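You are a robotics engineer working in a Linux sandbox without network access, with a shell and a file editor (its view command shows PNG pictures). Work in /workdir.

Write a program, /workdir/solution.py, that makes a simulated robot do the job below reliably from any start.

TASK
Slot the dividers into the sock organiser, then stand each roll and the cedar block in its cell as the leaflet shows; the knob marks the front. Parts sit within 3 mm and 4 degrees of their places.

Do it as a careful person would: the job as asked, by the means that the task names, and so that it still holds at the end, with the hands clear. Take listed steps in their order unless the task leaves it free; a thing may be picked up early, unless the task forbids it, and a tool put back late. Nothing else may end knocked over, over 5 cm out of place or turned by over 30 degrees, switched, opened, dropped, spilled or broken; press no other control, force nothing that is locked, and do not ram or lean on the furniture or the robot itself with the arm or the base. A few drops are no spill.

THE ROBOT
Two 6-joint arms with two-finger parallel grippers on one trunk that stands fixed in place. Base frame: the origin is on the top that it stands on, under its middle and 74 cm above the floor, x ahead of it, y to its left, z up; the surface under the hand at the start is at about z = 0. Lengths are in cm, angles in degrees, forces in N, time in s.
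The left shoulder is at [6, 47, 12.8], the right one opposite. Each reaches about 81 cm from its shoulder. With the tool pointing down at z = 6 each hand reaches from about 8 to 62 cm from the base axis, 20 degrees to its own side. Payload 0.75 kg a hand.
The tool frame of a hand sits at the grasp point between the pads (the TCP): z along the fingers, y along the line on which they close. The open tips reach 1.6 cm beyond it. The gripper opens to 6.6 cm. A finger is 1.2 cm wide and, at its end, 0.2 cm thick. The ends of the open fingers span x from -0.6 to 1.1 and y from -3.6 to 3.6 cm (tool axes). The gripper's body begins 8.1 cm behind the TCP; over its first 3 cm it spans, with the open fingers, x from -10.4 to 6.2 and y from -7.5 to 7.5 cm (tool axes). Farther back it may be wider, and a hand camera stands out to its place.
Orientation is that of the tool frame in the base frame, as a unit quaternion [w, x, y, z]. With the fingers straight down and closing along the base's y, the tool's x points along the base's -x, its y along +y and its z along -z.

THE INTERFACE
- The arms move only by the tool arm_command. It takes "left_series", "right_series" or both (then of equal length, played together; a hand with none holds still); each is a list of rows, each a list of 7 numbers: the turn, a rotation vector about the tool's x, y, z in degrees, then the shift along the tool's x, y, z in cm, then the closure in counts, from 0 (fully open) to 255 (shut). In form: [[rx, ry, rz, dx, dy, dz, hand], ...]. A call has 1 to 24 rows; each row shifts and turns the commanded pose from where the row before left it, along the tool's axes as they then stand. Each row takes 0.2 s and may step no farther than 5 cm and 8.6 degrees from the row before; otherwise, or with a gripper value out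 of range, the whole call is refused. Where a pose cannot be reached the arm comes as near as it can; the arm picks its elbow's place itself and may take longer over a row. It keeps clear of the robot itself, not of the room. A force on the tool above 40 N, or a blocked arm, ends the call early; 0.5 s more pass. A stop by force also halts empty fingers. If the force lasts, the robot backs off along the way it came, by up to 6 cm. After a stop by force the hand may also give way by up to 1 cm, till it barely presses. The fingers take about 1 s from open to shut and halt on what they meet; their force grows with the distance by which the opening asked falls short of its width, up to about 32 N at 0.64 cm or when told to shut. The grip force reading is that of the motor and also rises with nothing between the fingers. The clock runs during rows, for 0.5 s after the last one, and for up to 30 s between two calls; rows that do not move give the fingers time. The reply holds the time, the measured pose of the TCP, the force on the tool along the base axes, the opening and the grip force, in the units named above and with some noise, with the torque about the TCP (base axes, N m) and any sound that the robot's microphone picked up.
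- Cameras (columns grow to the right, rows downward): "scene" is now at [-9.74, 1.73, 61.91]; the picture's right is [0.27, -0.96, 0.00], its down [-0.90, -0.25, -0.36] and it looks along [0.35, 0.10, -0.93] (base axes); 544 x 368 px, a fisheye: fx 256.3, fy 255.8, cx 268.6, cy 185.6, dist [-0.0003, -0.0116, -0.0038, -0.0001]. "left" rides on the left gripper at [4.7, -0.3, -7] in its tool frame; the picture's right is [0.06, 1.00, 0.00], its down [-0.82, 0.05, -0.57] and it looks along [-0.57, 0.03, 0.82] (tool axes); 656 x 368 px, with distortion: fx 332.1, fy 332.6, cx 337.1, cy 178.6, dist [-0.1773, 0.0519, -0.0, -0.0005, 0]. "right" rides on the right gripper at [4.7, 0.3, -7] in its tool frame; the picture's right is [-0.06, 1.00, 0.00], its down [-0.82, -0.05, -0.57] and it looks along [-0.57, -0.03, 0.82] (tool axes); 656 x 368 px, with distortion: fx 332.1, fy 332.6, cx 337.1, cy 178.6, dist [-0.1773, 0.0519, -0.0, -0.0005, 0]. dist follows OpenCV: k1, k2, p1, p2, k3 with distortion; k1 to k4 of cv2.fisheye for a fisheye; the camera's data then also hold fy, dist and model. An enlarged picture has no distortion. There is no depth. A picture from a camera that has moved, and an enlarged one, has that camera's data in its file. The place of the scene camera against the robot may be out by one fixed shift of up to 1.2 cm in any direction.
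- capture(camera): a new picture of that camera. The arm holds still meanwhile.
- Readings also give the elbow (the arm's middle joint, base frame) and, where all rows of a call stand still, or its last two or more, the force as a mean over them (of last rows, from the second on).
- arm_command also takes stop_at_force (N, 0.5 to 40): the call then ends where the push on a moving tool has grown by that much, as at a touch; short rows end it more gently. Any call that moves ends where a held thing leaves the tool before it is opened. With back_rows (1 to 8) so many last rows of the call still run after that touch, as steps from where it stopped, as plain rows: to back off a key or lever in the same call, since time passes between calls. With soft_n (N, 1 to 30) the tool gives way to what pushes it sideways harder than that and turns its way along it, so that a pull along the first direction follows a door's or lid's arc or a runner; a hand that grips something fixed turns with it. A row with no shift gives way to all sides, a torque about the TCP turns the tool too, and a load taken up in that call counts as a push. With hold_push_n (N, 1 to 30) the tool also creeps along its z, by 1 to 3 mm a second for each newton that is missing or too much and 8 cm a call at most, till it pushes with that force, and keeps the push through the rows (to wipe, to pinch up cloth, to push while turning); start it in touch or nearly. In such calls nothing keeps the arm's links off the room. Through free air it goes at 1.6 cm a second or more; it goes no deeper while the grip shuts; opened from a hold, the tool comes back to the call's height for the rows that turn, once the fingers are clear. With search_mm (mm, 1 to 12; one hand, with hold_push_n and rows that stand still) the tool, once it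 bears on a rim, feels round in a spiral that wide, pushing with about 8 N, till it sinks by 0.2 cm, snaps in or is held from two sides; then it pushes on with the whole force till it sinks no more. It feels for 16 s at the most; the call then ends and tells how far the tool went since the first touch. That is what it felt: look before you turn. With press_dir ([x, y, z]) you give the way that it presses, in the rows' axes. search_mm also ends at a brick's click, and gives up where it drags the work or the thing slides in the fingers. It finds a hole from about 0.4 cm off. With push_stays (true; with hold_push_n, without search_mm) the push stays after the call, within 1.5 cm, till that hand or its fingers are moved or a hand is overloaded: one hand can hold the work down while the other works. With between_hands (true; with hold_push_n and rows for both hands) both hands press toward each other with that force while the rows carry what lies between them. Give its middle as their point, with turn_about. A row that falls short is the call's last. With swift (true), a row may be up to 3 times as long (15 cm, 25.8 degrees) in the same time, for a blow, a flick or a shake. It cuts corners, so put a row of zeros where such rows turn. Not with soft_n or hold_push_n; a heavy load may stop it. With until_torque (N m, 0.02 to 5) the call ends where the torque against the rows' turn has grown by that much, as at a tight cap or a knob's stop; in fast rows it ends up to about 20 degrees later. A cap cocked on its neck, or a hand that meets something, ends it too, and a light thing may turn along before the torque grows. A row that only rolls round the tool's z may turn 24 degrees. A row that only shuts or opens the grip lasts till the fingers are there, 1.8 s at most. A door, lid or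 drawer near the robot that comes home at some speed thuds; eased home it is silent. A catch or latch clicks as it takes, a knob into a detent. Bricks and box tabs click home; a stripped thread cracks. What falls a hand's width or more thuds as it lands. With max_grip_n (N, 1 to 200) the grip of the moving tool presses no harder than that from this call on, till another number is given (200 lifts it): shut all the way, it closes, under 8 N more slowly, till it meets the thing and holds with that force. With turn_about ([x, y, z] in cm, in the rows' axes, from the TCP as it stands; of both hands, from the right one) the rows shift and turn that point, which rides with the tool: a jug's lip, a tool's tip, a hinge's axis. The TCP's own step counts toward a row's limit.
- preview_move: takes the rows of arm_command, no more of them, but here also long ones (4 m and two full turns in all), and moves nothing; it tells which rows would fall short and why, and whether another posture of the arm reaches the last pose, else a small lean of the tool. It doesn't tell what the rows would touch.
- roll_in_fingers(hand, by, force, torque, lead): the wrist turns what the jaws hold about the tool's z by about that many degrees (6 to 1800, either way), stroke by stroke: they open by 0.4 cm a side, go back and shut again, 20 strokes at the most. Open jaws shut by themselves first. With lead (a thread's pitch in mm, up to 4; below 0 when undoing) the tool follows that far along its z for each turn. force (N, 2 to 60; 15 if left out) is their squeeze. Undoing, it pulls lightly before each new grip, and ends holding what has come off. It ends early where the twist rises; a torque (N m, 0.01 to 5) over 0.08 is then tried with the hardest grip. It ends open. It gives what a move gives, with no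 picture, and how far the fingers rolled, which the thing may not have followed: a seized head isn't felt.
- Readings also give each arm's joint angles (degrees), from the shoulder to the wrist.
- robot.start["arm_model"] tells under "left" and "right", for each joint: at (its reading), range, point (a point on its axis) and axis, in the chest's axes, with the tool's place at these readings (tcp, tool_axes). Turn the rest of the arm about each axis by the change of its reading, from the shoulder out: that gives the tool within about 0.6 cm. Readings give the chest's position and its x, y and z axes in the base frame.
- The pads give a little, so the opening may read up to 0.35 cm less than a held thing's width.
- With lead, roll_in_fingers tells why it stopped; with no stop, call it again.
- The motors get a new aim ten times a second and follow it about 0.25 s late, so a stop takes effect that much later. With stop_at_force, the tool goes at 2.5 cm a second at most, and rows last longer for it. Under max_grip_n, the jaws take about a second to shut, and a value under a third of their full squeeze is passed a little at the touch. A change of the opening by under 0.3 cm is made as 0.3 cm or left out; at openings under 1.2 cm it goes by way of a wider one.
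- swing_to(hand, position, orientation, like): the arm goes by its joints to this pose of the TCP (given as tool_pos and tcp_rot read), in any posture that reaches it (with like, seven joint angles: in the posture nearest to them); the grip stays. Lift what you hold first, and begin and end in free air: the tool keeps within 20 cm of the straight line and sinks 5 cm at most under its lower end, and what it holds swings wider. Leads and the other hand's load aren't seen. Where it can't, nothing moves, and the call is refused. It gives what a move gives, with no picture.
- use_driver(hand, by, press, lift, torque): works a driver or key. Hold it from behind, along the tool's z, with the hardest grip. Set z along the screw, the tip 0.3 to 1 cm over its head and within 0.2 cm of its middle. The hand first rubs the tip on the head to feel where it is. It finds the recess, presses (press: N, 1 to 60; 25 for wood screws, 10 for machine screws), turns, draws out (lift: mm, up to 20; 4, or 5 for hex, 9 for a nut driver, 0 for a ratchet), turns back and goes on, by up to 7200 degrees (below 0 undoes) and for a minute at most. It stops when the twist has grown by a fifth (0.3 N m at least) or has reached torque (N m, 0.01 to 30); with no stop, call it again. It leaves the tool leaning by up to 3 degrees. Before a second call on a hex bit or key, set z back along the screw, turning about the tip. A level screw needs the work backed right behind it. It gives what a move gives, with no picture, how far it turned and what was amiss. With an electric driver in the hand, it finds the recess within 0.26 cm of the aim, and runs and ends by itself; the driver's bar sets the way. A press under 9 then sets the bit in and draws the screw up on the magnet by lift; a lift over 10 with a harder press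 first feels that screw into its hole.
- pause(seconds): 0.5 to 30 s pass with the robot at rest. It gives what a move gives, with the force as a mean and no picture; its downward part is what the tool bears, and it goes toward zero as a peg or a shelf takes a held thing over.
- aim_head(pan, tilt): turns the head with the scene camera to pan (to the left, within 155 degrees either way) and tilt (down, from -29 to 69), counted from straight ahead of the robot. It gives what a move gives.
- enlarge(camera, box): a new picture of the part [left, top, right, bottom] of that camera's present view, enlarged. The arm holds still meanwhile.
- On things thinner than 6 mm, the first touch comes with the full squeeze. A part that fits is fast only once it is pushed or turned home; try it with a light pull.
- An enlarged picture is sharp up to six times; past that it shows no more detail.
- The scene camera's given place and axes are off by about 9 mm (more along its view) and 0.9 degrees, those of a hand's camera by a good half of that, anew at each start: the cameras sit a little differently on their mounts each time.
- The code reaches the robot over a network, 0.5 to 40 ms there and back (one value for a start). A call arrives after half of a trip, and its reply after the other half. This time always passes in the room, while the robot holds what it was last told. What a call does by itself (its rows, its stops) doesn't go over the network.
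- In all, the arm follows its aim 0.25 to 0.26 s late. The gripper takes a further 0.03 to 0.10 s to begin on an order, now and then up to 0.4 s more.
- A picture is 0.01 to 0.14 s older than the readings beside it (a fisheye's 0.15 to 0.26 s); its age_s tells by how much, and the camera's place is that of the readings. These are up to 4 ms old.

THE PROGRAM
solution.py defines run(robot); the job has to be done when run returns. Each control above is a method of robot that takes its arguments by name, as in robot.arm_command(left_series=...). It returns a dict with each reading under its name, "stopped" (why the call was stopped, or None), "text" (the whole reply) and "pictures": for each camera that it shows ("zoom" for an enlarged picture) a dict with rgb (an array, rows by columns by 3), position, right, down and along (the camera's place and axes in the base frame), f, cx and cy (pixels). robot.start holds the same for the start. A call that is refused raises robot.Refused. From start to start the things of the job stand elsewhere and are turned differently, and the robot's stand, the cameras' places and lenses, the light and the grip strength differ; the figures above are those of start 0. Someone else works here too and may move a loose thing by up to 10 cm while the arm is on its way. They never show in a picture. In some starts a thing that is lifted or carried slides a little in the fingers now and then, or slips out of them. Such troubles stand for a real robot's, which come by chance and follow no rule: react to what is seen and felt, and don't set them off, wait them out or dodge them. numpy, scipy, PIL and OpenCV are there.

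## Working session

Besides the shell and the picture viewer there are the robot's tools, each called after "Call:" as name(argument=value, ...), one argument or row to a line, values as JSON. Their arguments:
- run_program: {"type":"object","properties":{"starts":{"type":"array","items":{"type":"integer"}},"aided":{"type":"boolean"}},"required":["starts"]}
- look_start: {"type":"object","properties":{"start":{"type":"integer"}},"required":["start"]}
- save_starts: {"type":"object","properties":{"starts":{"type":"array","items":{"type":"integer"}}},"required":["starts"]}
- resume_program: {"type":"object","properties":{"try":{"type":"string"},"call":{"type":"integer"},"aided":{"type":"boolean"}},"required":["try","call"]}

Start 0 reads:
time_s: 0.0
left_tool_pos: [28.8, 1.61, 22.88]
left_tcp_rot: [-0.003, 0.003, 1.0, 0.007]
left_ft_force: [-1.2, -0.4, 0.7]
left_moment: [0.05, -0.01, 0.02]
left_gripper_width: 6.6
left_gripper_force: 0.1
left_joint angles: [63.3, 36.6, 0.0, 35.0, 0.0, 109.4, 63.0]
left_elbow: [16.2, 26.8, 33.41]
right_tool_pos: [34.48, -23.47, 23.08]
right_tcp_rot: [-0.005, -0.002, 1.0, -0.004]
right_ft_force: [0.2, 0.0, -0.4]
right_moment: [0.02, 0.04, 0.01]
right_gripper_width: 6.6
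right_gripper_force: 0.0
right_joint angles: [39.6, 2.4, 0.0, 86.5, 0.1, 91.8, 39.3]
right_elbow: [11.61, -42.4, 42.51]
chest position: [-0.01, -0.01, 12.81]
chest axes: [[1.0, 0.0, 0.0], [0.0, 1.0, 0.0], [0.0, 0.0, 1.0]]
head pan, tilt: [15.5, 68.8]
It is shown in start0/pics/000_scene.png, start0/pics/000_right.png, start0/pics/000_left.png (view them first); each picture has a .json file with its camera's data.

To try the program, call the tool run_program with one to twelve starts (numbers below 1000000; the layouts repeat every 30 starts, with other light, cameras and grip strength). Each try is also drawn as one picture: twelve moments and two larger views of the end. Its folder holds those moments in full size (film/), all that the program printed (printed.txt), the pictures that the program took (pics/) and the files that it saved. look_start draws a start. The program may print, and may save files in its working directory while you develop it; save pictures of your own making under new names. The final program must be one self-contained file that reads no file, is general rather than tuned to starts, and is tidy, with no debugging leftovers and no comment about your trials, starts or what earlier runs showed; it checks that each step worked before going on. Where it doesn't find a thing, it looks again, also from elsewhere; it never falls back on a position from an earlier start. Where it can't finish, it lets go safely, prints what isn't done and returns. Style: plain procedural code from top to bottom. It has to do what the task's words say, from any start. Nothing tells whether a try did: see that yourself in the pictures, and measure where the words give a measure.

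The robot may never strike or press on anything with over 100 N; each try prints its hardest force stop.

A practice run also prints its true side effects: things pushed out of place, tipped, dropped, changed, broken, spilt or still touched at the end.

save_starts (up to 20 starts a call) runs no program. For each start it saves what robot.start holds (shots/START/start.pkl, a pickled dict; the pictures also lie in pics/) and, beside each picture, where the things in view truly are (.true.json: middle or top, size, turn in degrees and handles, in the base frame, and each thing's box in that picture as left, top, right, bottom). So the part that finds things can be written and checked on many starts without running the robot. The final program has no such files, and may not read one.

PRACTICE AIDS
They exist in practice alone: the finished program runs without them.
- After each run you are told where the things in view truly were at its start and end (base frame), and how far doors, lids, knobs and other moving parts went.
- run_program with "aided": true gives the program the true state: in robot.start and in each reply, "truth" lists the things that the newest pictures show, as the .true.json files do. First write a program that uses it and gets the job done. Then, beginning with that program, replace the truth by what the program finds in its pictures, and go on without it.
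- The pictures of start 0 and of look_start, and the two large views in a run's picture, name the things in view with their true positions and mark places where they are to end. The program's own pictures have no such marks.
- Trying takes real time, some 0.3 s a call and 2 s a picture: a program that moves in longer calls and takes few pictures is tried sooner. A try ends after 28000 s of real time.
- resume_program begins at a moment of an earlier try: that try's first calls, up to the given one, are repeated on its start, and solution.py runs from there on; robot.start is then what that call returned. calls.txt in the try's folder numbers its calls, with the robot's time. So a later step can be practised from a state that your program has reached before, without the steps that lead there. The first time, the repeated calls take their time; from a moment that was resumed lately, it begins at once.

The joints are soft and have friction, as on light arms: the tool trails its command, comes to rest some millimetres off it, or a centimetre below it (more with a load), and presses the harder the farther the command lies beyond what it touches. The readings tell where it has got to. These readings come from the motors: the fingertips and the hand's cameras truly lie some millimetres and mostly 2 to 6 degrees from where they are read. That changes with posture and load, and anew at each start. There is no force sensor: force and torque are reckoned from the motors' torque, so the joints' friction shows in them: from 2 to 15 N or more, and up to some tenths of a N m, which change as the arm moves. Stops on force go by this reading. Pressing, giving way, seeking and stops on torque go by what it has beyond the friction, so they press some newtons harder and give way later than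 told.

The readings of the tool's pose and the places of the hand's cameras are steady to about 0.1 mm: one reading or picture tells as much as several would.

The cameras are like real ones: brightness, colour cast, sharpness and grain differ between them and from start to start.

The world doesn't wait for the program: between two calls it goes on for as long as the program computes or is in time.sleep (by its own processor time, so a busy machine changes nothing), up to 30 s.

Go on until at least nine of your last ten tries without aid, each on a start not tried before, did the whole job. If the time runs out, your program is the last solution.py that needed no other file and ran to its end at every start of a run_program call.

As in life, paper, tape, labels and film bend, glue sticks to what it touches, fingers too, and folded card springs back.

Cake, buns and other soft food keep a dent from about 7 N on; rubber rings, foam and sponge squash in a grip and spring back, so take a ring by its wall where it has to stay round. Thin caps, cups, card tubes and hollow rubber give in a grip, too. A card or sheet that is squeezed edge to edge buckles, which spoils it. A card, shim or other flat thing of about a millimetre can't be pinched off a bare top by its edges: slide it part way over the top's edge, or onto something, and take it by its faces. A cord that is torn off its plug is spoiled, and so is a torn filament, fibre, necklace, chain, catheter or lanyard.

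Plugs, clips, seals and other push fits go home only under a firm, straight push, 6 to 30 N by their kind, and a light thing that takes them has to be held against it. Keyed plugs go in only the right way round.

```bash
cd /workdir; ls -laR . | head -50; cat start0/pics/*.json; nproc; free -g; python3 -V; python3 -c "import cv2, scipy, numpy; print(cv2.__version__, scipy.__version__, numpy.__version__)"; pip list 2>/dev/null
```

```text
.:
total 16
drwxr-xr-x  4 agent agent 4096 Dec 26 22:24 .
drwxr-xr-x 22 root  root  4096 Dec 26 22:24 ..
drwxr-xr-x  2 agent agent 4096 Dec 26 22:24 pics
drwxr-xr-x  3 agent agent 4096 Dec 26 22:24 start0

./pics:
total 8
drwxr-xr-x 2 agent agent 4096 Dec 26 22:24 .
drwxr-xr-x 4 agent agent 4096 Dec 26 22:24 ..

./start0:
total 12
drwxr-xr-x 3 agent agent 4096 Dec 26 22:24 .
drwxr-xr-x 4 agent agent 4096 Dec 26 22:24 ..
drwxr-xr-x 2 agent agent 4096 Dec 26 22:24 pics

./start0/pics:
total 940
drwxr-xr-x 2 agent agent   4096 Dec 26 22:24 .
drwxr-xr-x 3 agent agent   4096 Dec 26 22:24 ..
-rw-r--r-- 1 agent agent    269 Jan  1  1970 000_left.json
-rw-r--r-- 1 agent agent 344437 Jan  1  1970 000_left.png
-rw-r--r-- 1 agent agent    274 Jan  1  1970 000_right.json
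-rw-r--r-- 1 agent agent 298501 Jan  1  1970 000_right.png
-rw-r--r-- 1 agent agent    271 Jan  1  1970 000_scene.json
-rw-r--r-- 1 agent agent 292956 Jan  1  1970 000_scene.png
{"position": [24.04, 1.24, 29.88], "right": [-0.0541, 0.9984, 0.016], "down": [0.8205, 0.0354, 0.5705], "along": [0.5689, 0.044, -0.8212], "f": 332.1, "cx": 337.1, "cy": 178.6, "fy": 332.6, "dist": [-0.1773, 0.0519, -0.0, -0.0005, 0], "model": "radial", "age_s": 0.039}{"position": [29.76, -23.11, 30.11], "right": [0.0555, 0.9984, -0.0076], "down": [0.8225, -0.0414, 0.5672], "along": [0.566, -0.0377, -0.8236], "f": 332.1, "cx": 337.1, "cy": 178.6, "fy": 332.6, "dist": [-0.1773, 0.0519, -0.0, -0.0005, 0], "model": "radial", "age_s": 0.034}{"position": [-9.74, 1.73, 61.91], "right": [0.267, -0.9637, 0.0], "down": [-0.8982, -0.2488, -0.3624], "along": [0.3492, 0.0967, -0.932], "f": 256.3, "cx": 268.6, "cy": 185.6, "fy": 255.8, "dist": [-0.0003, -0.0116, -0.0038, -0.0001], "model": "fisheye", "age_s": 0.185}2
               total        used        free      shared  buff/cache   available
Mem:               3           0           3           0           0           3
Swap:              0           0           0
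Python 3.13.15
4.12.0 1.16.1 2.3.5
```

View /workdir/start0/pics/000_scene.png

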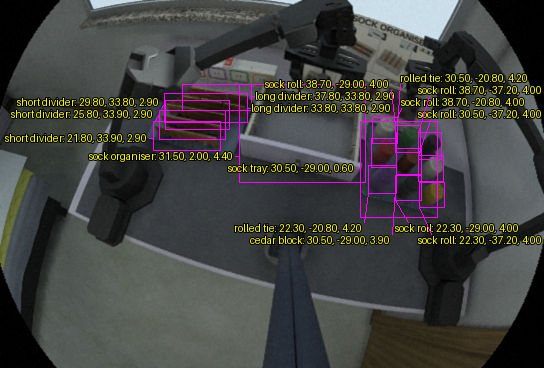

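View /workdir/start0/pics/000_left.png

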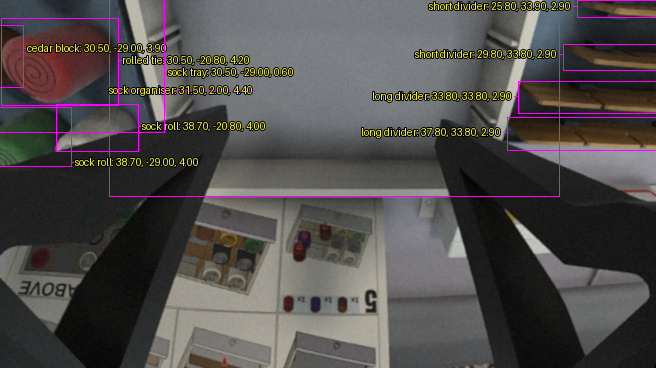

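View /workdir/start0/pics/000_right.png

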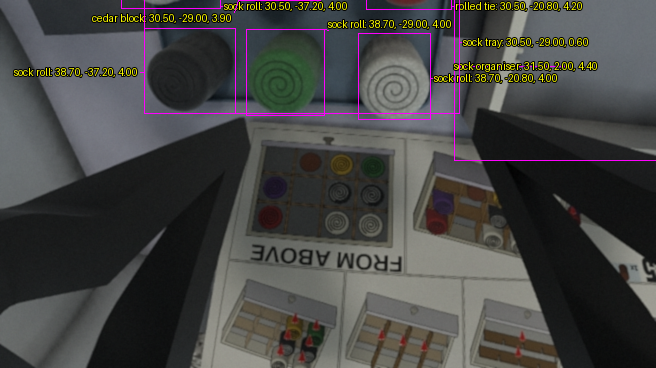

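Call:
save_starts(
  starts=[0,1,2,3,4,5,6,7,8,9,10,11,12,13,14,15,16,17,18,19],
)

```text
shots/0: start.pkl, pics/000_scene.true.json, pics/000_right.true.json, pics/000_left.true.json
shots/1: start.pkl, pics/000_scene.true.json, pics/000_right.true.json, pics/000_left.true.json
shots/2: start.pkl, pics/000_scene.true.json, pics/000_right.true.json, pics/000_left.true.json
shots/3: start.pkl, pics/000_scene.true.json, pics/000_right.true.json, pics/000_left.true.json
shots/4: start.pkl, pics/000_scene.true.json, pics/000_right.true.json, pics/000_left.true.json
shots/5: start.pkl, pics/000_scene.true.json, pics/000_right.true.json, pics/000_left.true.json
shots/6: start.pkl, pics/000_scene.true.json, pics/000_right.true.json, pics/000_left.true.json
shots/7: start.pkl, pics/000_scene.true.json, pics/000_right.true.json, pics/000_left.true.json
shots/8: start.pkl, pics/000_scene.true.json, pics/000_right.true.json, pics/000_left.true.json
shots/9: start.pkl, pics/000_scene.true.json, pics/000_right.true.json, pics/000_left.true.json
shots/10: start.pkl, pics/000_scene.true.json, pics/000_right.true.json, pics/000_left.true.json
shots/11: start.pkl, pics/000_scene.true.json, pics/000_right.true.json, pics/000_left.true.json
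shots/12: start.pkl, pics/000_scene.true.json, pics/000_right.true.json, pics/000_left.true.json
shots/13: start.pkl, pics/000_scene.true.json, pics/000_right.true.json, pics/000_left.true.json
shots/14: start.pkl, pics/000_scene.true.json, pics/000_right.true.json, pics/000_left.true.json
shots/15: start.pkl, pics/000_scene.true.json, pics/000_right.true.json, pics/000_left.true.json
shots/16: start.pkl, pics/000_scene.true.json, pics/000_right.true.json, pics/000_left.true.json
shots/17: start.pkl, pics/000_scene.true.json, pics/000_right.true.json, pics/000_left.true.json
shots/18: start.pkl, pics/000_scene.true.json, pics/000_right.true.json, pics/000_left.true.json
shots/19: start.pkl, pics/000_scene.true.json, pics/000_right.true.json, pics/000_left.true.json
```

Call:
look_start(
  start=1,
)

```text
time_s: 0.0
left_tool_pos: [28.82, 0.5, 22.82]
left_tcp_rot: [-0.004, 0.003, 1.0, 0.008]
left_ft_force: [-0.7, 0.1, 0.2]
left_moment: [0.0, 0.03, 0.04]
left_gripper_width: 6.6
left_gripper_force: 0.1
left_joint angles: [63.8, 42.2, 0.0, 24.7, 0.1, 114.2, 63.5]
left_elbow: [16.8, 25.01, 31.01]
right_tool_pos: [28.29, -30.88, 33.63]
right_tcp_rot: [-0.004, -0.001, 1.0, -0.004]
right_ft_force: [-0.6, 0.5, -1.1]
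right_moment: [-0.05, 0.02, 0.04]
right_gripper_width: 6.6
right_gripper_force: 0.0
right_joint angles: [35.9, -12.1, 0.0, 82.2, -0.1, 110.6, 35.8]
right_elbow: [5.59, -47.3, 43.4]
chest position: [-0.01, -0.0, 12.8]
chest axes: [[1.0, 0.0, 0.0], [0.0, 1.0, 0.0], [0.0, 0.0, 1.0]]
head pan, tilt: [11.6, 68.8]
pictures: runs/002_start1/pics/000_scene.png, runs/002_start1/pics/000_right.png, runs/002_start1/pics/000_left.png
```

```bash
cd /workdir; ls -R shots/0 runs; cat shots/0/pics/000_scene.true.json; echo; cat shots/0/pics/000_left.true.json; python3 -c "
import pickle
s=pickle.load(open('shots/0/start.pkl','rb'))
for k,v in s.items():
    if k=='pictures':
        for c,p in v.items(): print(c,{a:(b if a!='rgb' else b.shape) for a,b in p.items()})
    else: print(k,':',v)
"
```

```text
runs:
002_start1

runs/002_start1:
pics

runs/002_start1/pics:
000_left.json
000_left.png
000_right.json
000_right.png
000_scene.json
000_scene.png

shots/0:
pics
start.pkl

shots/0/pics:
000_left.json
000_left.png
000_left.true.json
000_right.json
000_right.png
000_right.true.json
000_scene.json
000_scene.png
000_scene.true.json
{"time_s": 0.0, "things": [{"name": "sock organiser", "centre": [31.5, 2.0, 4.4], "size": [30.6, 24.4, 8.8], "yaw": -90.0, "tilt": 0, "foot_top_z": [0.0, 8.8], "box": [239, 84, 365, 182]}, {"name": "long divider", "centre": [37.8, 33.8, 2.9], "size": [27.8, 0.4, 5.0], "yaw": -90.0, "tilt": 0, "foot_top_z": [0.4, 5.4], "box": [182, 84, 251, 110]}, {"name": "long divider", "centre": [33.8, 33.8, 2.9], "size": [27.8, 0.4, 5.0], "yaw": -90.0, "tilt": 0, "foot_top_z": [0.4, 5.4], "box": [164, 93, 247, 122]}, {"name": "short divider", "centre": [29.8, 33.8, 2.9], "size": [19.8, 0.4, 5.0], "yaw": -90.0, "tilt": 0, "foot_top_z": [0.4, 5.4], "box": [165, 100, 229, 129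]}, {"name": "short divider", "centre": [25.8, 33.9, 2.9], "size": [19.8, 0.4, 5.0], "yaw": -90.0, "tilt": 0, "foot_top_z": [0.4, 5.4], "box": [159, 110, 225, 139]}, {"name": "short divider", "centre": [21.8, 33.9, 2.9], "size": [19.8, 0.4, 5.0], "yaw": -90.0, "tilt": 0, "foot_top_z": [0.4, 5.4], "box": [153, 121, 220, 150]}, {"name": "sock roll", "centre": [30.5, -37.2, 4.0], "size": [5.1, 5.1, 7.2], "yaw": -90.0, "tilt": 0, "foot_top_z": [0.4, 7.6], "box": [418, 155, 443, 181]}, {"name": "sock roll", "centre": [38.7, -20.8, 4.0], "size": [5.1, 5.1, 7.2], "yaw": -90.0, "tilt": 0, "foot_top_z": [0.4, 7.6], "box": [372, 117, 397, 143]}, {"name": "sock roll", "centre": [22.3, -29.0, 4.0], "size": [5.1, 5.1, 7.2], "yaw": -90.0, "tilt": 0, "foot_top_z": [0.4, 7.6], "box": [395, 175, 421, 200]}, {"name": "sock roll", "centre": [38.7, -37.2, 4.0], "size": [5.1, 5.1, 7.2], "yaw": -90.0, "tilt": 0, "foot_top_z": [0.4, 7.6], "box": [418, 132, 441, 159]}, {"name": "sock roll", "centre": [38.7, -29.0, 4.0], "size": [5.1, 5.1, 7.2], "yaw": -90.0, "tilt": 0, "foot_top_z": [0.4, 7.6], "box": [395, 125, 420, 152]}, {"name": "sock roll", "centre": [22.3, -37.2, 4.0], "size": [5.1, 5.1, 7.2], "yaw": -90.0, "tilt": 0, "foot_top_z": [0.4, 7.6], "box": [419, 182, 444, 207]}, {"name": "rolled tie", "centre": [30.5, -20.8, 4.2], "size": [5.1, 5.1, 7.6], "yaw": -90.0, "tilt": 0, "foot_top_z": [0.4, 8.0], "box": [371, 138, 396, 167]}, {"name": "rolled tie", "centre": [22.3, -20.8, 4.2], "size": [5.1, 5.1, 7.6], "yaw": -90.0, "tilt": 0, "foot_top_z": [0.4, 8.0], "box": [368, 165, 396, 193]}, {"name": "cedar block", "centre": [30.5, -29.0, 3.9], "size": [4.7, 4.7, 7.0], "yaw": -90.0, "tilt": 0, "foot_top_z": [0.4, 7.4], "box": [396, 148, 421, 174]}, {"name": "sock tray", "centre": [30.5, -29.0, 0.6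], "size": [25.0, 25.0, 1.2], "yaw": -90.0, "tilt": 0, "foot_top_z": [0.0, 1.2], "box": [360, 121, 437, 217]}]}
{"time_s": 0.0, "things": [{"name": "sock organiser", "centre": [31.5, 2.0, 4.4], "size": [30.6, 24.4, 8.8], "yaw": -90.0, "tilt": 0, "foot_top_z": [0.0, 8.8], "box": [109, -19, 559, 196]}, {"name": "long divider", "centre": [37.8, 33.8, 2.9], "size": [27.8, 0.4, 5.0], "yaw": -90.0, "tilt": 0, "foot_top_z": [0.4, 5.4], "box": [507, 117, 675, 150]}, {"name": "long divider", "centre": [33.8, 33.8, 2.9], "size": [27.8, 0.4, 5.0], "yaw": -90.0, "tilt": 0, "foot_top_z": [0.4, 5.4], "box": [518, 81, 674, 113]}, {"name": "short divider", "centre": [29.8, 33.8, 2.9], "size": [19.8, 0.4, 5.0], "yaw": -90.0, "tilt": 0, "foot_top_z": [0.4, 5.4], "box": [563, 44, 674, 70]}, {"name": "short divider", "centre": [25.8, 33.9, 2.9], "size": [19.8, 0.4, 5.0], "yaw": -90.0, "tilt": 0, "foot_top_z": [0.4, 5.4], "box": [577, 0, 673, 17]}, {"name": "short divider", "centre": [21.8, 33.9, 2.9], "size": [19.8, 0.4, 5.0], "yaw": -90.0, "tilt": 0, "foot_top_z": [0.4, 5.4]}, {"name": "sock roll", "centre": [30.5, -37.2, 4.0], "size": [5.1, 5.1, 7.2], "yaw": -90.0, "tilt": 0, "foot_top_z": [0.4, 7.6]}, {"name": "sock roll", "centre": [38.7, -20.8, 4.0], "size": [5.1, 5.1, 7.2], "yaw": -90.0, "tilt": 0, "foot_top_z": [0.4, 7.6], "box": [56, 104, 138, 151]}, {"name": "sock roll", "centre": [22.3, -29.0, 4.0], "size": [5.1, 5.1, 7.2], "yaw": -90.0, "tilt": 0, "foot_top_z": [0.4, 7.6]}, {"name": "sock roll", "centre": [38.7, -37.2, 4.0], "size": [5.1, 5.1, 7.2], "yaw": -90.0, "tilt": 0, "foot_top_z": [0.4, 7.6]}, {"name": "sock roll", "centre": [38.7, -29.0, 4.0], "size": [5.1, 5.1, 7.2], "yaw": -90.0, "tilt": 0, "foot_top_z": [0.4, 7.6], "box": [-2, 107, 71, 166]}, {"name": "sock roll", "centre":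 [22.3, -37.2, 4.0], "size": [5.1, 5.1, 7.2], "yaw": -90.0, "tilt": 0, "foot_top_z": [0.4, 7.6]}, {"name": "rolled tie", "centre": [30.5, -20.8, 4.2], "size": [5.1, 5.1, 7.6], "yaw": -90.0, "tilt": 0, "foot_top_z": [0.4, 8.0], "box": [1, 18, 118, 105]}, {"name": "rolled tie", "centre": [22.3, -20.8, 4.2], "size": [5.1, 5.1, 7.6], "yaw": -90.0, "tilt": 0, "foot_top_z": [0.4, 8.0]}, {"name": "cedar block", "centre": [30.5, -29.0, 3.9], "size": [4.7, 4.7, 7.0], "yaw": -90.0, "tilt": 0, "foot_top_z": [0.4, 7.4], "box": [-1, 25, 23, 87]}, {"name": "sock tray", "centre": [30.5, -29.0, 0.6], "size": [25.0, 25.0, 1.2], "yaw": -90.0, "tilt": 0, "foot_top_z": [0.0, 1.2], "box": [-2, -23, 164, 132]}]}stopped : None
text : time_s: 0.0
left_tool_pos: [28.8, 1.61, 22.88]
left_tcp_rot: [-0.003, 0.003, 1.0, 0.007]
left_ft_force: [-1.2, -0.4, 0.7]
left_moment: [0.05, -0.01, 0.02]
left_gripper_width: 6.6
left_gripper_force: 0.1
left_joint angles: [63.3, 36.6, 0.0, 35.0, 0.0, 109.4, 63.0]
left_elbow: [16.2, 26.8, 33.41]
right_tool_pos: [34.48, -23.47, 23.08]
right_tcp_rot: [-0.005, -0.002, 1.0, -0.004]
right_ft_force: [0.2, 0.0, -0.4]
right_moment: [0.02, 0.04, 0.01]
right_gripper_width: 6.6
right_gripper_force: 0.0
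right_joint angles: [39.6, 2.4, 0.0, 86.5, 0.1, 91.8, 39.3]
right_elbow: [11.61, -42.4, 42.51]
chest position: [-0.01, -0.01, 12.81]
chest axes: [[1.0, 0.0, 0.0], [0.0, 1.0, 0.0], [0.0, 0.0, 1.0]]
head pan, tilt: [15.5, 68.8]
time_s : 0.0
left_tool_pos : [28.8, 1.61, 22.88]
left_tcp_rot : [-0.003, 0.003, 1.0, 0.007]
left_ft_force : [-1.2, -0.4, 0.7]
left_moment : [0.05, -0.01, 0.02]
left_gripper_width : 6.6
left_gripper_force : 0.1
left_joint angles : [63.3, 36.6, 0.0, 35.0, 0.0, 109.4, 63.0]
left_elbow : [16.2, 26.8, 33.41]
right_tool_pos : [34.48, -23.47, 23.08]
right_tcp_rot : [-0.005, -0.002, 1.0, -0.004]
right_ft_force : [0.2, 0.0, -0.4]
right_moment : [0.02, 0.04, 0.01]
right_gripper_width : 6.6
right_gripper_force : 0.0
right_joint angles : [39.6, 2.4, 0.0, 86.5, 0.1, 91.8, 39.3]
right_elbow : [11.61, -42.4, 42.51]
chest position : [-0.01, -0.01, 12.81]
chest axes : [[1.0, 0.0, 0.0], [0.0, 1.0, 0.0], [0.0, 0.0, 1.0]]
head pan, tilt : [15.5, 68.8]
scene {'position': array([-9.74,  1.73, 61.91]), 'right': array([ 0.267 , -0.9637,  0.    ]), 'down': array([-0.8982, -0.2488, -0.3624]), 'along': array([ 0.3492,  0.0967, -0.932 ]), 'f': 256.3, 'cx': 268.6, 'cy': 185.6, 'fy': 255.8, 'dist': array([-0.0003, -0.0116, -0.0038, -0.0001]), 'model': 'fisheye', 'age_s': 0.185, 'rgb': (368, 544, 3)}
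right {'position': array([ 29.76, -23.11,  30.11]), 'right': array([ 0.0555,  0.9984, -0.0076]), 'down': array([ 0.8225, -0.0414,  0.5672]), 'along': array([ 0.566 , -0.0377, -0.8236]), 'f': 332.1, 'cx': 337.1, 'cy': 178.6, 'fy': 332.6, 'dist': array([-0.1773,  0.0519, -0.    , -0.0005,  0.    ]), 'model': 'radial', 'age_s': 0.034, 'rgb': (368, 656, 3)}
left {'position': array([24.04,  1.24, 29.88]), 'right': array([-0.0541,  0.9984,  0.016 ]), 'down': array([0.8205, 0.0354, 0.5705]), 'along': array([ 0.5689,  0.044 , -0.8212]), 'f': 332.1, 'cx': 337.1, 'cy': 178.6, 'fy': 332.6, 'dist': array([-0.1773,  0.0519, -0.    , -0.0005,  0.    ]), 'model': 'radial', 'age_s': 0.039, 'rgb': (368, 656, 3)}
arm_model : {'left': {'at': [63.32, 36.56, 0.0, 35.01, 0.04, 109.39, 63.0], 'range': [[-175.0, 175.0], [-104.0, 70.0], [0.0, 0.0], [2.0, 178.0], [-175.0, 175.0], [-105.0, 126.0], [-175.0, 175.0]], 'point': [[6.0, 47.0, -4.8], [6.0, 47.0, 0.0], [6.0, 47.0, 0.0], [16.17, 26.76, 20.56], [24.69, 9.81, 26.88], [28.95, 1.33, 30.04], [28.86, 1.48, 19.57]], 'axis': [[0.0, 0.0, -1.0], [0.8936, 0.449, 0.0], [0.0, 0.0, 0.0], [0.8936, 0.449, 0.0], [-0.4259, 0.8477, -0.3163], [0.8937, 0.4487, -0.0007], [0.0082, -0.0146, 0.9999]], 'slides': [False, False, False, False, False, False, False], 'tcp': [28.79, 1.62, 10.07], 'tool_axes': [[-1.0, 0.0051, 0.0074], [0.0052, 0.9999, 0.0146], [-0.0074, 0.0146, -0.9999]]}, 'right': {'at': [39.56, 2.44, 0.0, 86.55, 0.07, 91.82, 39.27], 'range': [[-175.0, 175.0], [-104.0, 70.0], [0.0, 0.0], [2.0, 178.0], [-175.0, 175.0], [-105.0, 126.0], [-175.0, 175.0]], 'point': [[6.0, -47.0, -4.8], [6.0, -47.0, 0.0], [6.0, -47.0, 0.0], [11.57, -42.4, 29.72], [26.99, -29.66, 30.08], [34.7, -23.3, 30.26], [34.58, -23.38, 19.78]], 'axis': [[0.0, 0.0, 1.0], [-0.6368, 0.771,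 0.0], [0.0, 0.0, 0.0], [-0.6368, 0.771, 0.0], [0.7709, 0.6367, 0.0177], [-0.6369, 0.771, 0.0012], [-0.0116, -0.008, -0.9999]], 'slides': [False, False, False, False, False, False, False], 'tcp': [34.47, -23.46, 10.28], 'tool_axes': [[-0.9999, -0.0042, 0.0108], [-0.0043, 1.0, -0.0079], [-0.0108, -0.008, -0.9999]]}}
```

Call:
save_starts(
  starts=[20,21,22,23,24,25,26,27,28,29],
)

```text
shots/20: start.pkl, pics/000_scene.true.json, pics/000_right.true.json, pics/000_left.true.json
shots/21: start.pkl, pics/000_scene.true.json, pics/000_right.true.json, pics/000_left.true.json
shots/22: start.pkl, pics/000_scene.true.json, pics/000_right.true.json, pics/000_left.true.json
shots/23: start.pkl, pics/000_scene.true.json, pics/000_right.true.json, pics/000_left.true.json
shots/24: start.pkl, pics/000_scene.true.json, pics/000_right.true.json, pics/000_left.true.json
shots/25: start.pkl, pics/000_scene.true.json, pics/000_right.true.json, pics/000_left.true.json
shots/26: start.pkl, pics/000_scene.true.json, pics/000_right.true.json, pics/000_left.true.json
shots/27: start.pkl, pics/000_scene.true.json, pics/000_right.true.json, pics/000_left.true.json
shots/28: start.pkl, pics/000_scene.true.json, pics/000_right.true.json, pics/000_left.true.json
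shots/29: start.pkl, pics/000_scene.true.json, pics/000_right.true.json, pics/000_left.true.json
```

```bash
cd /workdir; mkdir -p dev view; cat > dev/summ.py <<'E'
import json,pickle,numpy as np,cv2
for i in range(30):
    s=pickle.load(open(f'shots/{i}/start.pkl','rb'))
    T={}
    for c in ['scene','left','right']:
        t=json.load(open(f'shots/{i}/pics/000_{c}.true.json'))['things']
        if c=='scene': T=t
    print('---',i,s['left_tool_pos'],s['right_tool_pos'],s['head pan, tilt'],s['pictures']['scene']['position'], s['chest position'])
    for t in T:
        if t['name'] in('sock roll','rolled tie'): continue
        print('   ',t['name'],t['centre'],t['size'],t['yaw'])
    print('    rolls',[(t['name'][0],t['centre'][:2],t['size'][0],t['size'][2]) for t in T if t['name'] in('sock roll','rolled tie')])
E
python3 dev/summ.py | cut -c1-400
```

```text
--- 0 [28.8, 1.61, 22.88] [34.48, -23.47, 23.08] [15.5, 68.8] [-9.74  1.73 61.91] [-0.01, -0.01, 12.81]
    sock organiser [31.5, 2.0, 4.4] [30.6, 24.4, 8.8] -90.0
    long divider [37.8, 33.8, 2.9] [27.8, 0.4, 5.0] -90.0
    long divider [33.8, 33.8, 2.9] [27.8, 0.4, 5.0] -90.0
    short divider [29.8, 33.8, 2.9] [19.8, 0.4, 5.0] -90.0
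    short divider [25.8, 33.9, 2.9] [19.8, 0.4, 5.0] -90.0
    short divider [21.8, 33.9, 2.9] [19.8, 0.4, 5.0] -90.0
    cedar block [30.5, -29.0, 3.9] [4.7, 4.7, 7.0] -90.0
    sock tray [30.5, -29.0, 0.6] [25.0, 25.0, 1.2] -90.0
    rolls [('s', [30.5, -37.2], 5.1, 7.2), ('s', [38.7, -20.8], 5.1, 7.2), ('s', [22.3, -29.0], 5.1, 7.2), ('s', [38.7, -37.2], 5.1, 7.2), ('s', [38.7, -29.0], 5.1, 7.2), ('s', [22.3, -37.2], 5.1, 7.2), ('r', [30.5, -20.8], 5.1, 7.6), ('r', [22.3, -20.8], 5.1, 7.6)]
--- 1 [28.82, 0.5, 22.82] [28.29, -30.88, 33.63] [11.6, 68.8] [-9.64  1.3  61.91] [-0.01, -0.0, 12.8]
    sock organiser [31.2, -1.8, 4.4] [30.6, 24.4, 8.8] -91.0
    long divider [38.0, 30.0, 2.9] [27.8, 0.4, 5.0] -90.0
    long divider [34.0, 30.0, 2.9] [27.8, 0.4, 5.0] -90.0
    short divider [30.0, 30.0, 2.9] [19.8, 0.4, 5.0] -90.0
    short divider [26.0, 30.0, 2.9] [19.8, 0.4, 5.0] -90.0
    short divider [22.0, 30.0, 2.9] [19.8, 0.4, 5.0] -90.0
    cedar block [30.5, -34.0, 3.9] [4.7, 4.7, 7.0] -90.0
    sock tray [30.5, -34.0, 0.6] [25.0, 25.0, 1.2] -90.0
    rolls [('s', [30.5, -42.2], 5.1, 7.2), ('s', [38.7, -25.8], 5.1, 7.2), ('s', [22.3, -34.0], 5.1, 7.2), ('s', [38.7, -42.2], 5.1, 7.2), ('s', [38.7, -34.0], 5.1, 7.2), ('s', [22.3, -42.2], 5.1, 7.2), ('r', [30.5, -25.8], 5.1, 7.6), ('r', [22.3, -25.8], 5.1, 7.6)]
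--- 2 [39.54, 46.95, 20.32] [28.47, -36.14, 31.83] [10.2, 64.2] [-8.87  1.29 62.45] [-0.01, 0.02, 12.81]
    sock organiser [36.5, -8.0, 4.4] [30.6, 24.4, 8.8] -90.0
    long divider [43.0, 25.0, 2.9] [27.8, 0.4, 5.0] -90.0
    long divider [39.0, 25.0, 2.9] [27.8, 0.4, 5.0] -90.0
    short divider [35.0, 25.0, 2.9] [19.8, 0.4, 5.0] -90.0
    short divider [31.0, 25.0, 2.9] [19.8, 0.4, 5.0] -90.0
    short divider [27.0, 25.0, 2.9] [19.8, 0.4, 5.0] -90.0
    cedar block [35.5, -39.0, 3.9] [4.7, 4.7, 7.0] -90.0
    divider tray [35.0, 25.0, 1.0] [29.6, 21.0, 2.0] -90.0
    rolls [('s', [35.5, -47.2], 5.1, 7.2), ('s', [43.7, -30.8], 5.1, 7.2), ('s', [27.3, -39.0], 5.1, 7.2), ('s', [43.7, -47.2], 5.1, 7.2), ('s', [43.7, -39.0], 5.1, 7.2), ('s', [27.3, -47.2], 5.1, 7.2), ('r', [36.1, -29.4], 5.1, 7.6), ('r', [27.3, -30.8], 5.1, 7.6)]
--- 3 [28.57, 3.82, 26.98] [32.64, -26.04, 25.89] [-10.3, 60.0] [-8.23 -1.42 63.01] [-0.01, -0.01, 12.81]
    sock organiser [36.5, 2.0, 4.4] [30.6, 24.4, 8.8] -90.0
    long divider [44.6, 34.7, 2.9] [27.8, 0.4, 5.0] -88.0
    long divider [40.6, 34.5, 2.9] [27.8, 0.4, 5.0] -88.0
    short divider [36.6, 34.4, 2.9] [19.8, 0.4, 5.0] -88.0
    short divider [32.6, 34.3, 2.9] [19.8, 0.4, 5.0] -88.0
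    short divider [28.6, 34.1, 2.9] [19.8, 0.4, 5.0] -88.0
    cedar block [35.5, -29.0, 3.9] [4.7, 4.7, 7.0] -90.0
    sock tray [35.5, -29.0, 0.6] [25.0, 25.0, 1.2] -90.0
    rolls [('s', [35.5, -37.2], 5.1, 7.2), ('s', [43.7, -20.8], 5.1, 7.2), ('s', [27.3, -29.0], 5.1, 7.2), ('s', [43.7, -37.2], 5.1, 7.2), ('s', [43.7, -29.0], 5.1, 7.2), ('s', [27.3, -37.2], 5.1, 7.2), ('r', [35.5, -20.8], 5.1, 7.6), ('r', [27.3, -20.8], 5.1, 7.6)]
--- 4 [34.65, 6.36, 22.88] [29.25, -19.72, 27.56] [-9.8, 55.6] [-7.58 -1.45 63.64] [0.0, -0.01, 12.79]
    sock organiser [36.5, 2.0, 4.4] [30.6, 24.4, 8.8] -90.0
    long divider [43.9, 34.9, 2.9] [27.8, 0.4, 5.0] -88.0
    long divider [39.9, 34.7, 2.9] [27.8, 0.4, 5.0] -88.0
    short divider [35.9, 34.5, 2.9] [19.8, 0.4, 5.0] -88.0
    short divider [31.9, 34.4, 2.9] [19.8, 0.4, 5.0] -88.0
    short divider [27.9, 34.2, 2.9] [19.8, 0.4, 5.0] -88.0
    cedar block [35.5, -29.0, 3.9] [4.7, 4.7, 7.0] -90.0
    sock tray [35.5, -29.0, 0.6] [25.0, 25.0, 1.2] -90.0
    rolls [('s', [35.5, -37.2], 5.1, 7.2), ('s', [43.7, -20.8], 5.1, 7.2), ('s', [27.3, -29.0], 5.1, 7.2), ('s', [43.7, -37.2], 5.1, 7.2), ('s', [43.7, -29.0], 5.1, 7.2), ('s', [27.3, -37.2], 5.1, 7.2), ('r', [35.5, -20.8], 5.1, 7.6), ('r', [27.3, -20.8], 5.1, 7.6)]
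--- 5 [28.76, 1.6, 22.87] [34.07, -24.14, 23.1] [-14.1, 41.3] [-6.04 -2.51 66.  ] [-0.0, -0.02, 12.81]
    sock organiser [36.5, 2.0, 4.4] [30.6, 24.4, 8.8] -90.0
    long divider [43.0, 35.0, 2.9] [27.8, 0.4, 5.0] -90.0
    long divider [39.0, 35.0, 2.9] [27.8, 0.4, 5.0] -90.0
    short divider [35.0, 35.0, 2.9] [19.8, 0.4, 5.0] -90.0
    short divider [31.0, 35.0, 2.9] [19.8, 0.4, 5.0] -90.0
    short divider [27.0, 35.0, 2.9] [19.8, 0.4, 5.0] -90.0
    cedar block [35.5, -29.0, 3.9] [4.7, 4.7, 7.0] -90.0
    sock tray [35.5, -29.0, 0.6] [25.0, 25.0, 1.2] -90.0
    rolls [('s', [35.5, -37.2], 5.1, 7.2), ('s', [43.7, -20.8], 5.1, 7.2), ('s', [27.3, -29.0], 5.1, 7.2), ('s', [43.7, -37.2], 5.1, 7.2), ('s', [43.7, -29.0], 5.1, 7.2), ('s', [27.3, -37.2], 5.1, 7.2), ('r', [35.5, -20.8], 5.1, 7.6), ('r', [27.3, -20.8], 5.1, 7.6)]
--- 6 [34.74, 6.0, 22.85] [30.33, -28.83, 31.38] [22.3, 65.2] [-9.45  2.68 62.33] [0.0, 0.01, 12.8]
    sock organiser [31.5, 2.0, 4.4] [30.6, 24.4, 8.8] -90.0
    long divider [38.0, 35.0, 2.9] [27.8, 0.4, 5.0] -90.0
    long divider [34.0, 35.0, 2.9] [27.8, 0.4, 5.0] -90.0
    short divider [30.0, 35.0, 2.9] [19.8, 0.4, 5.0] -90.0
    short divider [26.0, 35.0, 2.9] [19.8, 0.4, 5.0] -90.0
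    short divider [22.0, 35.0, 2.9] [19.8, 0.4, 5.0] -90.0
    cedar block [30.5, -29.0, 3.9] [4.7, 4.7, 7.0] -90.0
    organiser leaflet [55.8, -12.5, 13.3] [42.0, 19.3, 26.5] -89.0
    rolls [('s', [30.5, -37.2], 5.1, 7.2), ('s', [38.7, -20.8], 5.1, 7.2), ('s', [22.3, -29.0], 5.1, 7.2), ('s', [38.7, -37.2], 5.1, 7.2), ('s', [38.7, -29.0], 5.1, 7.2), ('s', [22.3, -37.2], 5.1, 7.2), ('r', [30.5, -20.8], 5.1, 7.6), ('r', [22.3, -20.8], 5.1, 7.6)]
--- 7 [34.41, 7.62, 22.88] [35.89, -25.97, 26.01] [3.7, 43.0] [-5.93  0.65 65.7 ] [-0.0, -0.01, 12.81]
    sock organiser [36.5, 2.0, 4.4] [30.6, 24.4, 8.8] -90.0
    long divider [43.0, 35.0, 2.9] [27.8, 0.4, 5.0] -90.0
    long divider [39.0, 35.0, 2.9] [27.8, 0.4, 5.0] -90.0
    short divider [35.0, 35.0, 2.9] [19.8, 0.4, 5.0] -90.0
    short divider [31.0, 35.0, 2.9] [19.8, 0.4, 5.0] -90.0
    short divider [27.0, 35.0, 2.9] [19.8, 0.4, 5.0] -90.0
    cedar block [35.5, -29.0, 3.9] [4.7, 4.7, 7.0] -90.0
    sock tray [35.5, -29.0, 0.6] [25.0, 25.0, 1.2] -90.0
    rolls [('s', [35.5, -37.2], 5.1, 7.2), ('s', [43.7, -20.8], 5.1, 7.2), ('s', [27.3, -29.0], 5.1, 7.2), ('s', [43.7, -37.2], 5.1, 7.2), ('s', [43.7, -29.0], 5.1, 7.2), ('s', [27.3, -37.2], 5.1, 7.2), ('r', [35.5, -20.8], 5.1, 7.6), ('r', [27.3, -20.8], 5.1, 7.6)]
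--- 8 [34.72, 6.2, 22.85] [27.7, -21.98, 31.97] [0.6, 68.8] [-9.51  0.07 61.91] [-0.01, 0.0, 12.81]
    sock organiser [36.5, 2.0, 4.4] [30.6, 24.4, 8.8] -90.0
    long divider [43.8, 34.3, 2.9] [27.8, 0.4, 5.0] -88.0
    long divider [39.8, 34.1, 2.9] [27.8, 0.4, 5.0] -88.0
    short divider [35.8, 34.0, 2.9] [19.8, 0.4, 5.0] -88.0
    short divider [31.8, 33.9, 2.9] [19.8, 0.4, 5.0] -88.0
    short divider [27.8, 33.8, 2.9] [19.8, 0.4, 5.0] -88.0
    cedar block [35.5, -29.0, 3.9] [4.7, 4.7, 7.0] -90.0Traceback (most recent call last):
  File "/workdir/dev/summ.py", line 11, in <module>
    print('   ',t['name'],t['centre'],t['size'],t['yaw'])
                                      ~^^^^^^^^
KeyError: 'size'
```

```bash
cd /workdir; cat > dev/mont.py <<'E'
import json,pickle,numpy as np,cv2
for k in range(5):
    ims=[]
    for i in range(6*k,6*k+6):
        s=pickle.load(open(f'shots/{i}/start.pkl','rb'))
        im=s['pictures']['scene']['rgb'][:,:,::-1].copy()
        im=cv2.resize(im,None,fx=1.5,fy=1.5,interpolation=cv2.INTER_CUBIC)
        cv2.putText(im,str(i),(10,30),0,1,(0,255,255),2)
        ims.append(im)
    cv2.imwrite(f'view/m{k}.png',np.vstack([np.hstack(ims[j:j+2]) for j in (0,2,4)]))
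E
python3 dev/mont.py
```

```text
(no output)
```

```bash
cd /workdir; cat > dev/summ.py <<'E'
import json,pickle,numpy as np,cv2
for i in range(30):
    s=pickle.load(open(f'shots/{i}/start.pkl','rb'))
    T=[]
    for c in ['scene','left','right']:
        for t in json.load(open(f'shots/{i}/pics/000_{c}.true.json'))['things']:
            t.pop('box',None)
            if t not in T: T.append(t)
    print('---',i,s['left_tool_pos'],s['right_tool_pos'])
    o=[]
    for t in T:
        if t['name'] in('sock roll','rolled tie'): continue
        if t['name']=='long divider' or t['name']=='short divider':
            o.append((t['name'][0],t['centre'][:2],t['yaw'])); continue
        if 'size' not in t: print('   ',t); continue
        print('   ',t['name'],t['centre'],t['yaw'],t['size'] if i<9 and t['name'] not in ('sock organiser','cedar block') else '',end=';')
    print('\n   ',o[0],o[-1])
E
python3 dev/summ.py | cut -c1-400
```

```text
--- 0 [28.8, 1.61, 22.88] [34.48, -23.47, 23.08]
    sock organiser [31.5, 2.0, 4.4] -90.0 ;    cedar block [30.5, -29.0, 3.9] -90.0 ;    sock tray [30.5, -29.0, 0.6] -90.0 [25.0, 25.0, 1.2];
    ('l', [37.8, 33.8], -90.0) ('s', [21.8, 33.9], -90.0)
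--- 1 [28.82, 0.5, 22.82] [28.29, -30.88, 33.63]
    sock organiser [31.2, -1.8, 4.4] -91.0 ;    cedar block [30.5, -34.0, 3.9] -90.0 ;    sock tray [30.5, -34.0, 0.6] -90.0 [25.0, 25.0, 1.2];
    ('l', [38.0, 30.0], -90.0) ('s', [22.0, 30.0], -90.0)
--- 2 [39.54, 46.95, 20.32] [28.47, -36.14, 31.83]
    sock organiser [36.5, -8.0, 4.4] -90.0 ;    cedar block [35.5, -39.0, 3.9] -90.0 ;    divider tray [35.0, 25.0, 1.0] -90.0 [29.6, 21.0, 2.0];
    ('l', [43.0, 25.0], -90.0) ('s', [27.0, 25.0], -90.0)
--- 3 [28.57, 3.82, 26.98] [32.64, -26.04, 25.89]
    sock organiser [36.5, 2.0, 4.4] -90.0 ;    cedar block [35.5, -29.0, 3.9] -90.0 ;    sock tray [35.5, -29.0, 0.6] -90.0 [25.0, 25.0, 1.2];
    ('l', [44.6, 34.7], -88.0) ('s', [28.6, 34.1], -88.0)
--- 4 [34.65, 6.36, 22.88] [29.25, -19.72, 27.56]
    sock organiser [36.5, 2.0, 4.4] -90.0 ;    cedar block [35.5, -29.0, 3.9] -90.0 ;    sock tray [35.5, -29.0, 0.6] -90.0 [25.0, 25.0, 1.2];
    ('l', [43.9, 34.9], -88.0) ('s', [27.9, 34.2], -88.0)
--- 5 [28.76, 1.6, 22.87] [34.07, -24.14, 23.1]
    sock organiser [36.5, 2.0, 4.4] -90.0 ;    cedar block [35.5, -29.0, 3.9] -90.0 ;    sock tray [35.5, -29.0, 0.6] -90.0 [25.0, 25.0, 1.2];
    ('l', [43.0, 35.0], -90.0) ('s', [27.0, 35.0], -90.0)
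--- 6 [34.74, 6.0, 22.85] [30.33, -28.83, 31.38]
    sock organiser [31.5, 2.0, 4.4] -90.0 ;    cedar block [30.5, -29.0, 3.9] -90.0 ;    organiser leaflet [55.8, -12.5, 13.3] -89.0 [42.0, 19.3, 26.5];
    ('l', [38.0, 35.0], -90.0) ('s', [22.0, 35.0], -90.0)
--- 7 [34.41, 7.62, 22.88] [35.89, -25.97, 26.01]
    sock organiser [36.5, 2.0, 4.4] -90.0 ;    cedar block [35.5, -29.0, 3.9] -90.0 ;    sock tray [35.5, -29.0, 0.6] -90.0 [25.0, 25.0, 1.2];
    ('l', [43.0, 35.0], -90.0) ('s', [27.0, 35.0], -90.0)
--- 8 [34.72, 6.2, 22.85] [27.7, -21.98, 31.97]
    sock organiser [36.5, 2.0, 4.4] -90.0 ;    cedar block [35.5, -29.0, 3.9] -90.0 ;    {'name': 'socket bar switch', 'centre': [53.9, 29.8, 8.1], 'moves': 'turns', 'axis': [0.0, 1.0, 0.0], 'pivot': [53.9, 29.8, 7.9], 'now': -6.0, 'shut_open': [-6.0, 6.0]}

    ('l', [43.8, 34.3], -88.0) ('s', [27.8, 33.8], -88.0)
--- 9 [34.69, 6.12, 22.82] [37.5, -26.6, 23.09]
    sock organiser [36.7, 2.6, 4.4] -90.0 ;    cedar block [35.5, -29.0, 3.9] -90.0 ;    sock tray [35.5, -29.0, 0.6] -90.0 ;
    ('l', [43.7, 34.7], -89.0) ('s', [27.7, 34.3], -89.0)
--- 10 [34.97, 4.55, 22.81] [34.29, -29.38, 28.36]
    sock organiser [31.5, 2.0, 4.4] -90.0 ;    cedar block [30.5, -29.0, 3.9] -90.0 ;    sock tray [30.5, -29.0, 0.6] -90.0 ;
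    ('l', [38.0, 35.0], -90.0) ('s', [22.0, 35.0], -90.0)
--- 11 [35.09, 3.67, 22.83] [30.53, -28.55, 27.07]
    sock organiser [36.5, -3.0, 4.4] -90.0 ;    cedar block [35.5, -34.0, 3.9] -90.0 ;    sock tray [35.5, -34.0, 0.6] -90.0 ;
    ('l', [43.2, 29.5], -87.0) ('s', [27.2, 28.8], -87.0)
--- 12 [34.73, 5.84, 22.89] [28.52, -20.82, 31.01]
    sock organiser [36.5, 2.0, 4.4] -90.0 ;    cedar block [35.5, -29.0, 3.9] -90.0 ;    sock tray [35.5, -29.0, 0.6] -90.0 ;
    ('l', [44.7, 34.2], -88.0) ('s', [28.7, 33.8], -88.0)
--- 13 [34.35, 8.01, 22.93] [34.09, -29.21, 23.11]
    sock organiser [36.5, 2.0, 4.4] -90.0 ;    cedar block [35.5, -29.0, 3.9] -90.0 ;    sock tray [35.5, -29.0, 0.6] -90.0 ;
    ('l', [43.0, 35.0], -90.0) ('s', [27.0, 35.0], -90.0)
--- 14 [39.51, 47.11, 20.35] [34.3, -38.42, 32.13]
    sock organiser [31.5, -3.0, 4.4] -90.0 ;    cedar block [30.5, -34.0, 3.9] -90.0 ;    {'name': 'socket bar switch', 'centre': [48.9, 24.8, 8.1], 'moves': 'turns', 'axis': [0.0, 1.0, 0.0], 'pivot': [48.9, 24.8, 7.9], 'now': -6.0, 'shut_open': [-6.0, 6.0]}

    ('l', [38.0, 30.0], -90.0) ('s', [22.0, 30.0], -90.0)
--- 15 [28.79, 1.56, 22.87] [38.39, -25.87, 23.08]
    sock organiser [36.5, 2.0, 4.4] -90.0 ;    cedar block [35.5, -29.0, 3.9] -90.0 ;    sock tray [35.5, -29.0, 0.6] -90.0 ;
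    ('l', [43.0, 35.0], -90.0) ('s', [27.0, 35.0], -90.0)
--- 16 [28.79, 1.46, 22.81] [31.32, -27.55, 26.69]
    sock organiser [36.5, 2.0, 4.4] -90.0 ;    cedar block [35.5, -29.0, 3.9] -90.0 ;    sock tray [35.5, -29.0, 0.6] -90.0 ;
    ('l', [43.0, 35.0], -90.0) ('s', [27.0, 35.0], -90.0)
--- 17 [34.88, 5.11, 22.86] [43.16, -40.0, 23.02]
    sock organiser [36.5, 2.0, 4.4] -90.0 ;    cedar block [35.5, -29.0, 3.9] -90.0 ;    sock tray [35.5, -29.0, 0.6] -90.0 ;
    ('l', [43.8, 34.4], -88.0) ('s', [27.8, 33.8], -88.0)
--- 18 [34.48, 7.2, 22.88] [35.61, -21.67, 23.04]
    sock organiser [36.6, 2.6, 4.4] -90.0 ;    cedar block [35.5, -29.0, 3.9] -90.0 ;    sock tray [35.5, -29.0, 0.6] -90.0 ;
    ('l', [43.0, 35.0], -90.0) ('s', [27.0, 35.0], -90.0)
--- 19 [39.65, 46.92, 28.01] [37.23, -40.51, 28.6]
    sock organiser [31.5, -3.0, 4.4] -90.0 ;    cedar block [30.5, -34.0, 3.9] -90.0 ;    sock tray [30.5, -34.0, 0.6] -90.0 ;
    ('l', [38.0, 30.0], -90.0) ('s', [22.0, 30.0], -90.0)
--- 20 [34.96, 4.31, 22.87] [33.04, -25.63, 27.65]
    sock organiser [31.5, 2.0, 4.4] -90.0 ;    cedar block [30.5, -29.0, 3.9] -90.0 ;    sock tray [30.5, -29.0, 0.6] -90.0 ;
    ('l', [38.0, 35.0], -90.0) ('s', [22.0, 35.0], -90.0)
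--- 21 [28.75, 2.42, 22.88] [31.3, -27.74, 32.43]
    sock organiser [36.5, 2.0, 4.4] -90.0 ;    cedar block [35.5, -29.0, 3.9] -90.0 ;    sock tray [35.5, -29.0, 0.6] -90.0 ;
    ('l', [43.8, 34.1], -90.0) ('s', [27.8, 34.1], -90.0)
--- 22 [28.72, 2.04, 22.85] [36.25, -33.26, 26.37]
    sock organiser [36.5, 2.0, 4.4] -90.0 ;    cedar block [35.5, -29.0, 3.9] -90.0 ;    sock tray [35.5, -29.0, 0.6] -90.0 ;
    ('l', [44.6, 33.9], -90.0) ('s', [28.6, 34.0], -90.0)
--- 23 [28.63, 2.69, 22.83] [31.53, -27.53, 33.55]
    sock organiser [31.6, 1.8, 4.4] -90.0 ;    cedar block [30.5, -29.0, 3.9] -90.0 ;    sock tray [30.5, -29.0, 0.6] -90.0 ;
    ('l', [39.5, 33.8], -91.0) ('s', [23.5, 34.0], -91.0)
--- 24 [34.19, 8.56, 22.85] [33.62, -29.42, 23.09]
    sock organiser [36.5, 2.0, 4.4] -90.0 ;    cedar block [35.5, -29.0, 3.9] -90.0 ;    sock tray [35.5, -29.0, 0.6] -90.0 ;
    ('l', [43.0, 35.0], -90.0) ('s', [27.0, 35.0], -90.0)
--- 25 [34.92, 5.07, 22.86] [35.45, -21.98, 23.07]
    sock organiser [36.5, 2.0, 4.4] -90.0 ;    cedar block [35.5, -29.0, 3.9] -90.0 ;    sock tray [35.5, -29.0, 0.6] -90.0 ;
    ('l', [43.0, 35.0], -90.0) ('s', [27.0, 35.0], -90.0)
--- 26 [28.54, 3.75, 27.16] [30.21, -28.97, 33.52]
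    sock organiser [31.5, 2.0, 4.4] -90.0 ;    cedar block [30.5, -29.0, 3.9] -90.0 ;    sock tray [30.5, -29.0, 0.6] -90.0 ;
    ('l', [38.0, 35.0], -90.0) ('s', [22.0, 35.0], -90.0)
--- 27 [34.88, 5.4, 22.92] [34.32, -23.71, 23.07]
    sock organiser [36.5, 2.0, 4.4] -90.0 ;    cedar block [35.5, -29.0, 3.9] -90.0 ;    sock tray [35.5, -29.0, 0.6] -90.0 ;
    ('l', [43.0, 35.0], -90.0) ('s', [27.0, 35.0], -90.0)
--- 28 [34.75, 5.89, 22.83] [32.41, -30.7, 25.62]
    sock organiser [31.5, 2.0, 4.4] -90.0 ;    cedar block [30.1, -29.2, 3.9] -90.0 ;    sock tray [30.1, -29.2, 0.6] -90.0 ;
    ('l', [38.0, 35.0], -90.0) ('s', [22.0, 35.0], -90.0)
--- 29 [28.76, 1.2, 22.86] [33.45, -25.06, 25.86]
    sock organiser [36.6, 0.8, 4.4] -90.0 ;    cedar block [35.5, -29.0, 3.9] -90.0 ;    sock tray [35.5, -29.0, 0.6] -90.0 ;
    ('l', [45.0, 33.1], -94.0) ('s', [29.1, 34.3], -94.0)
```

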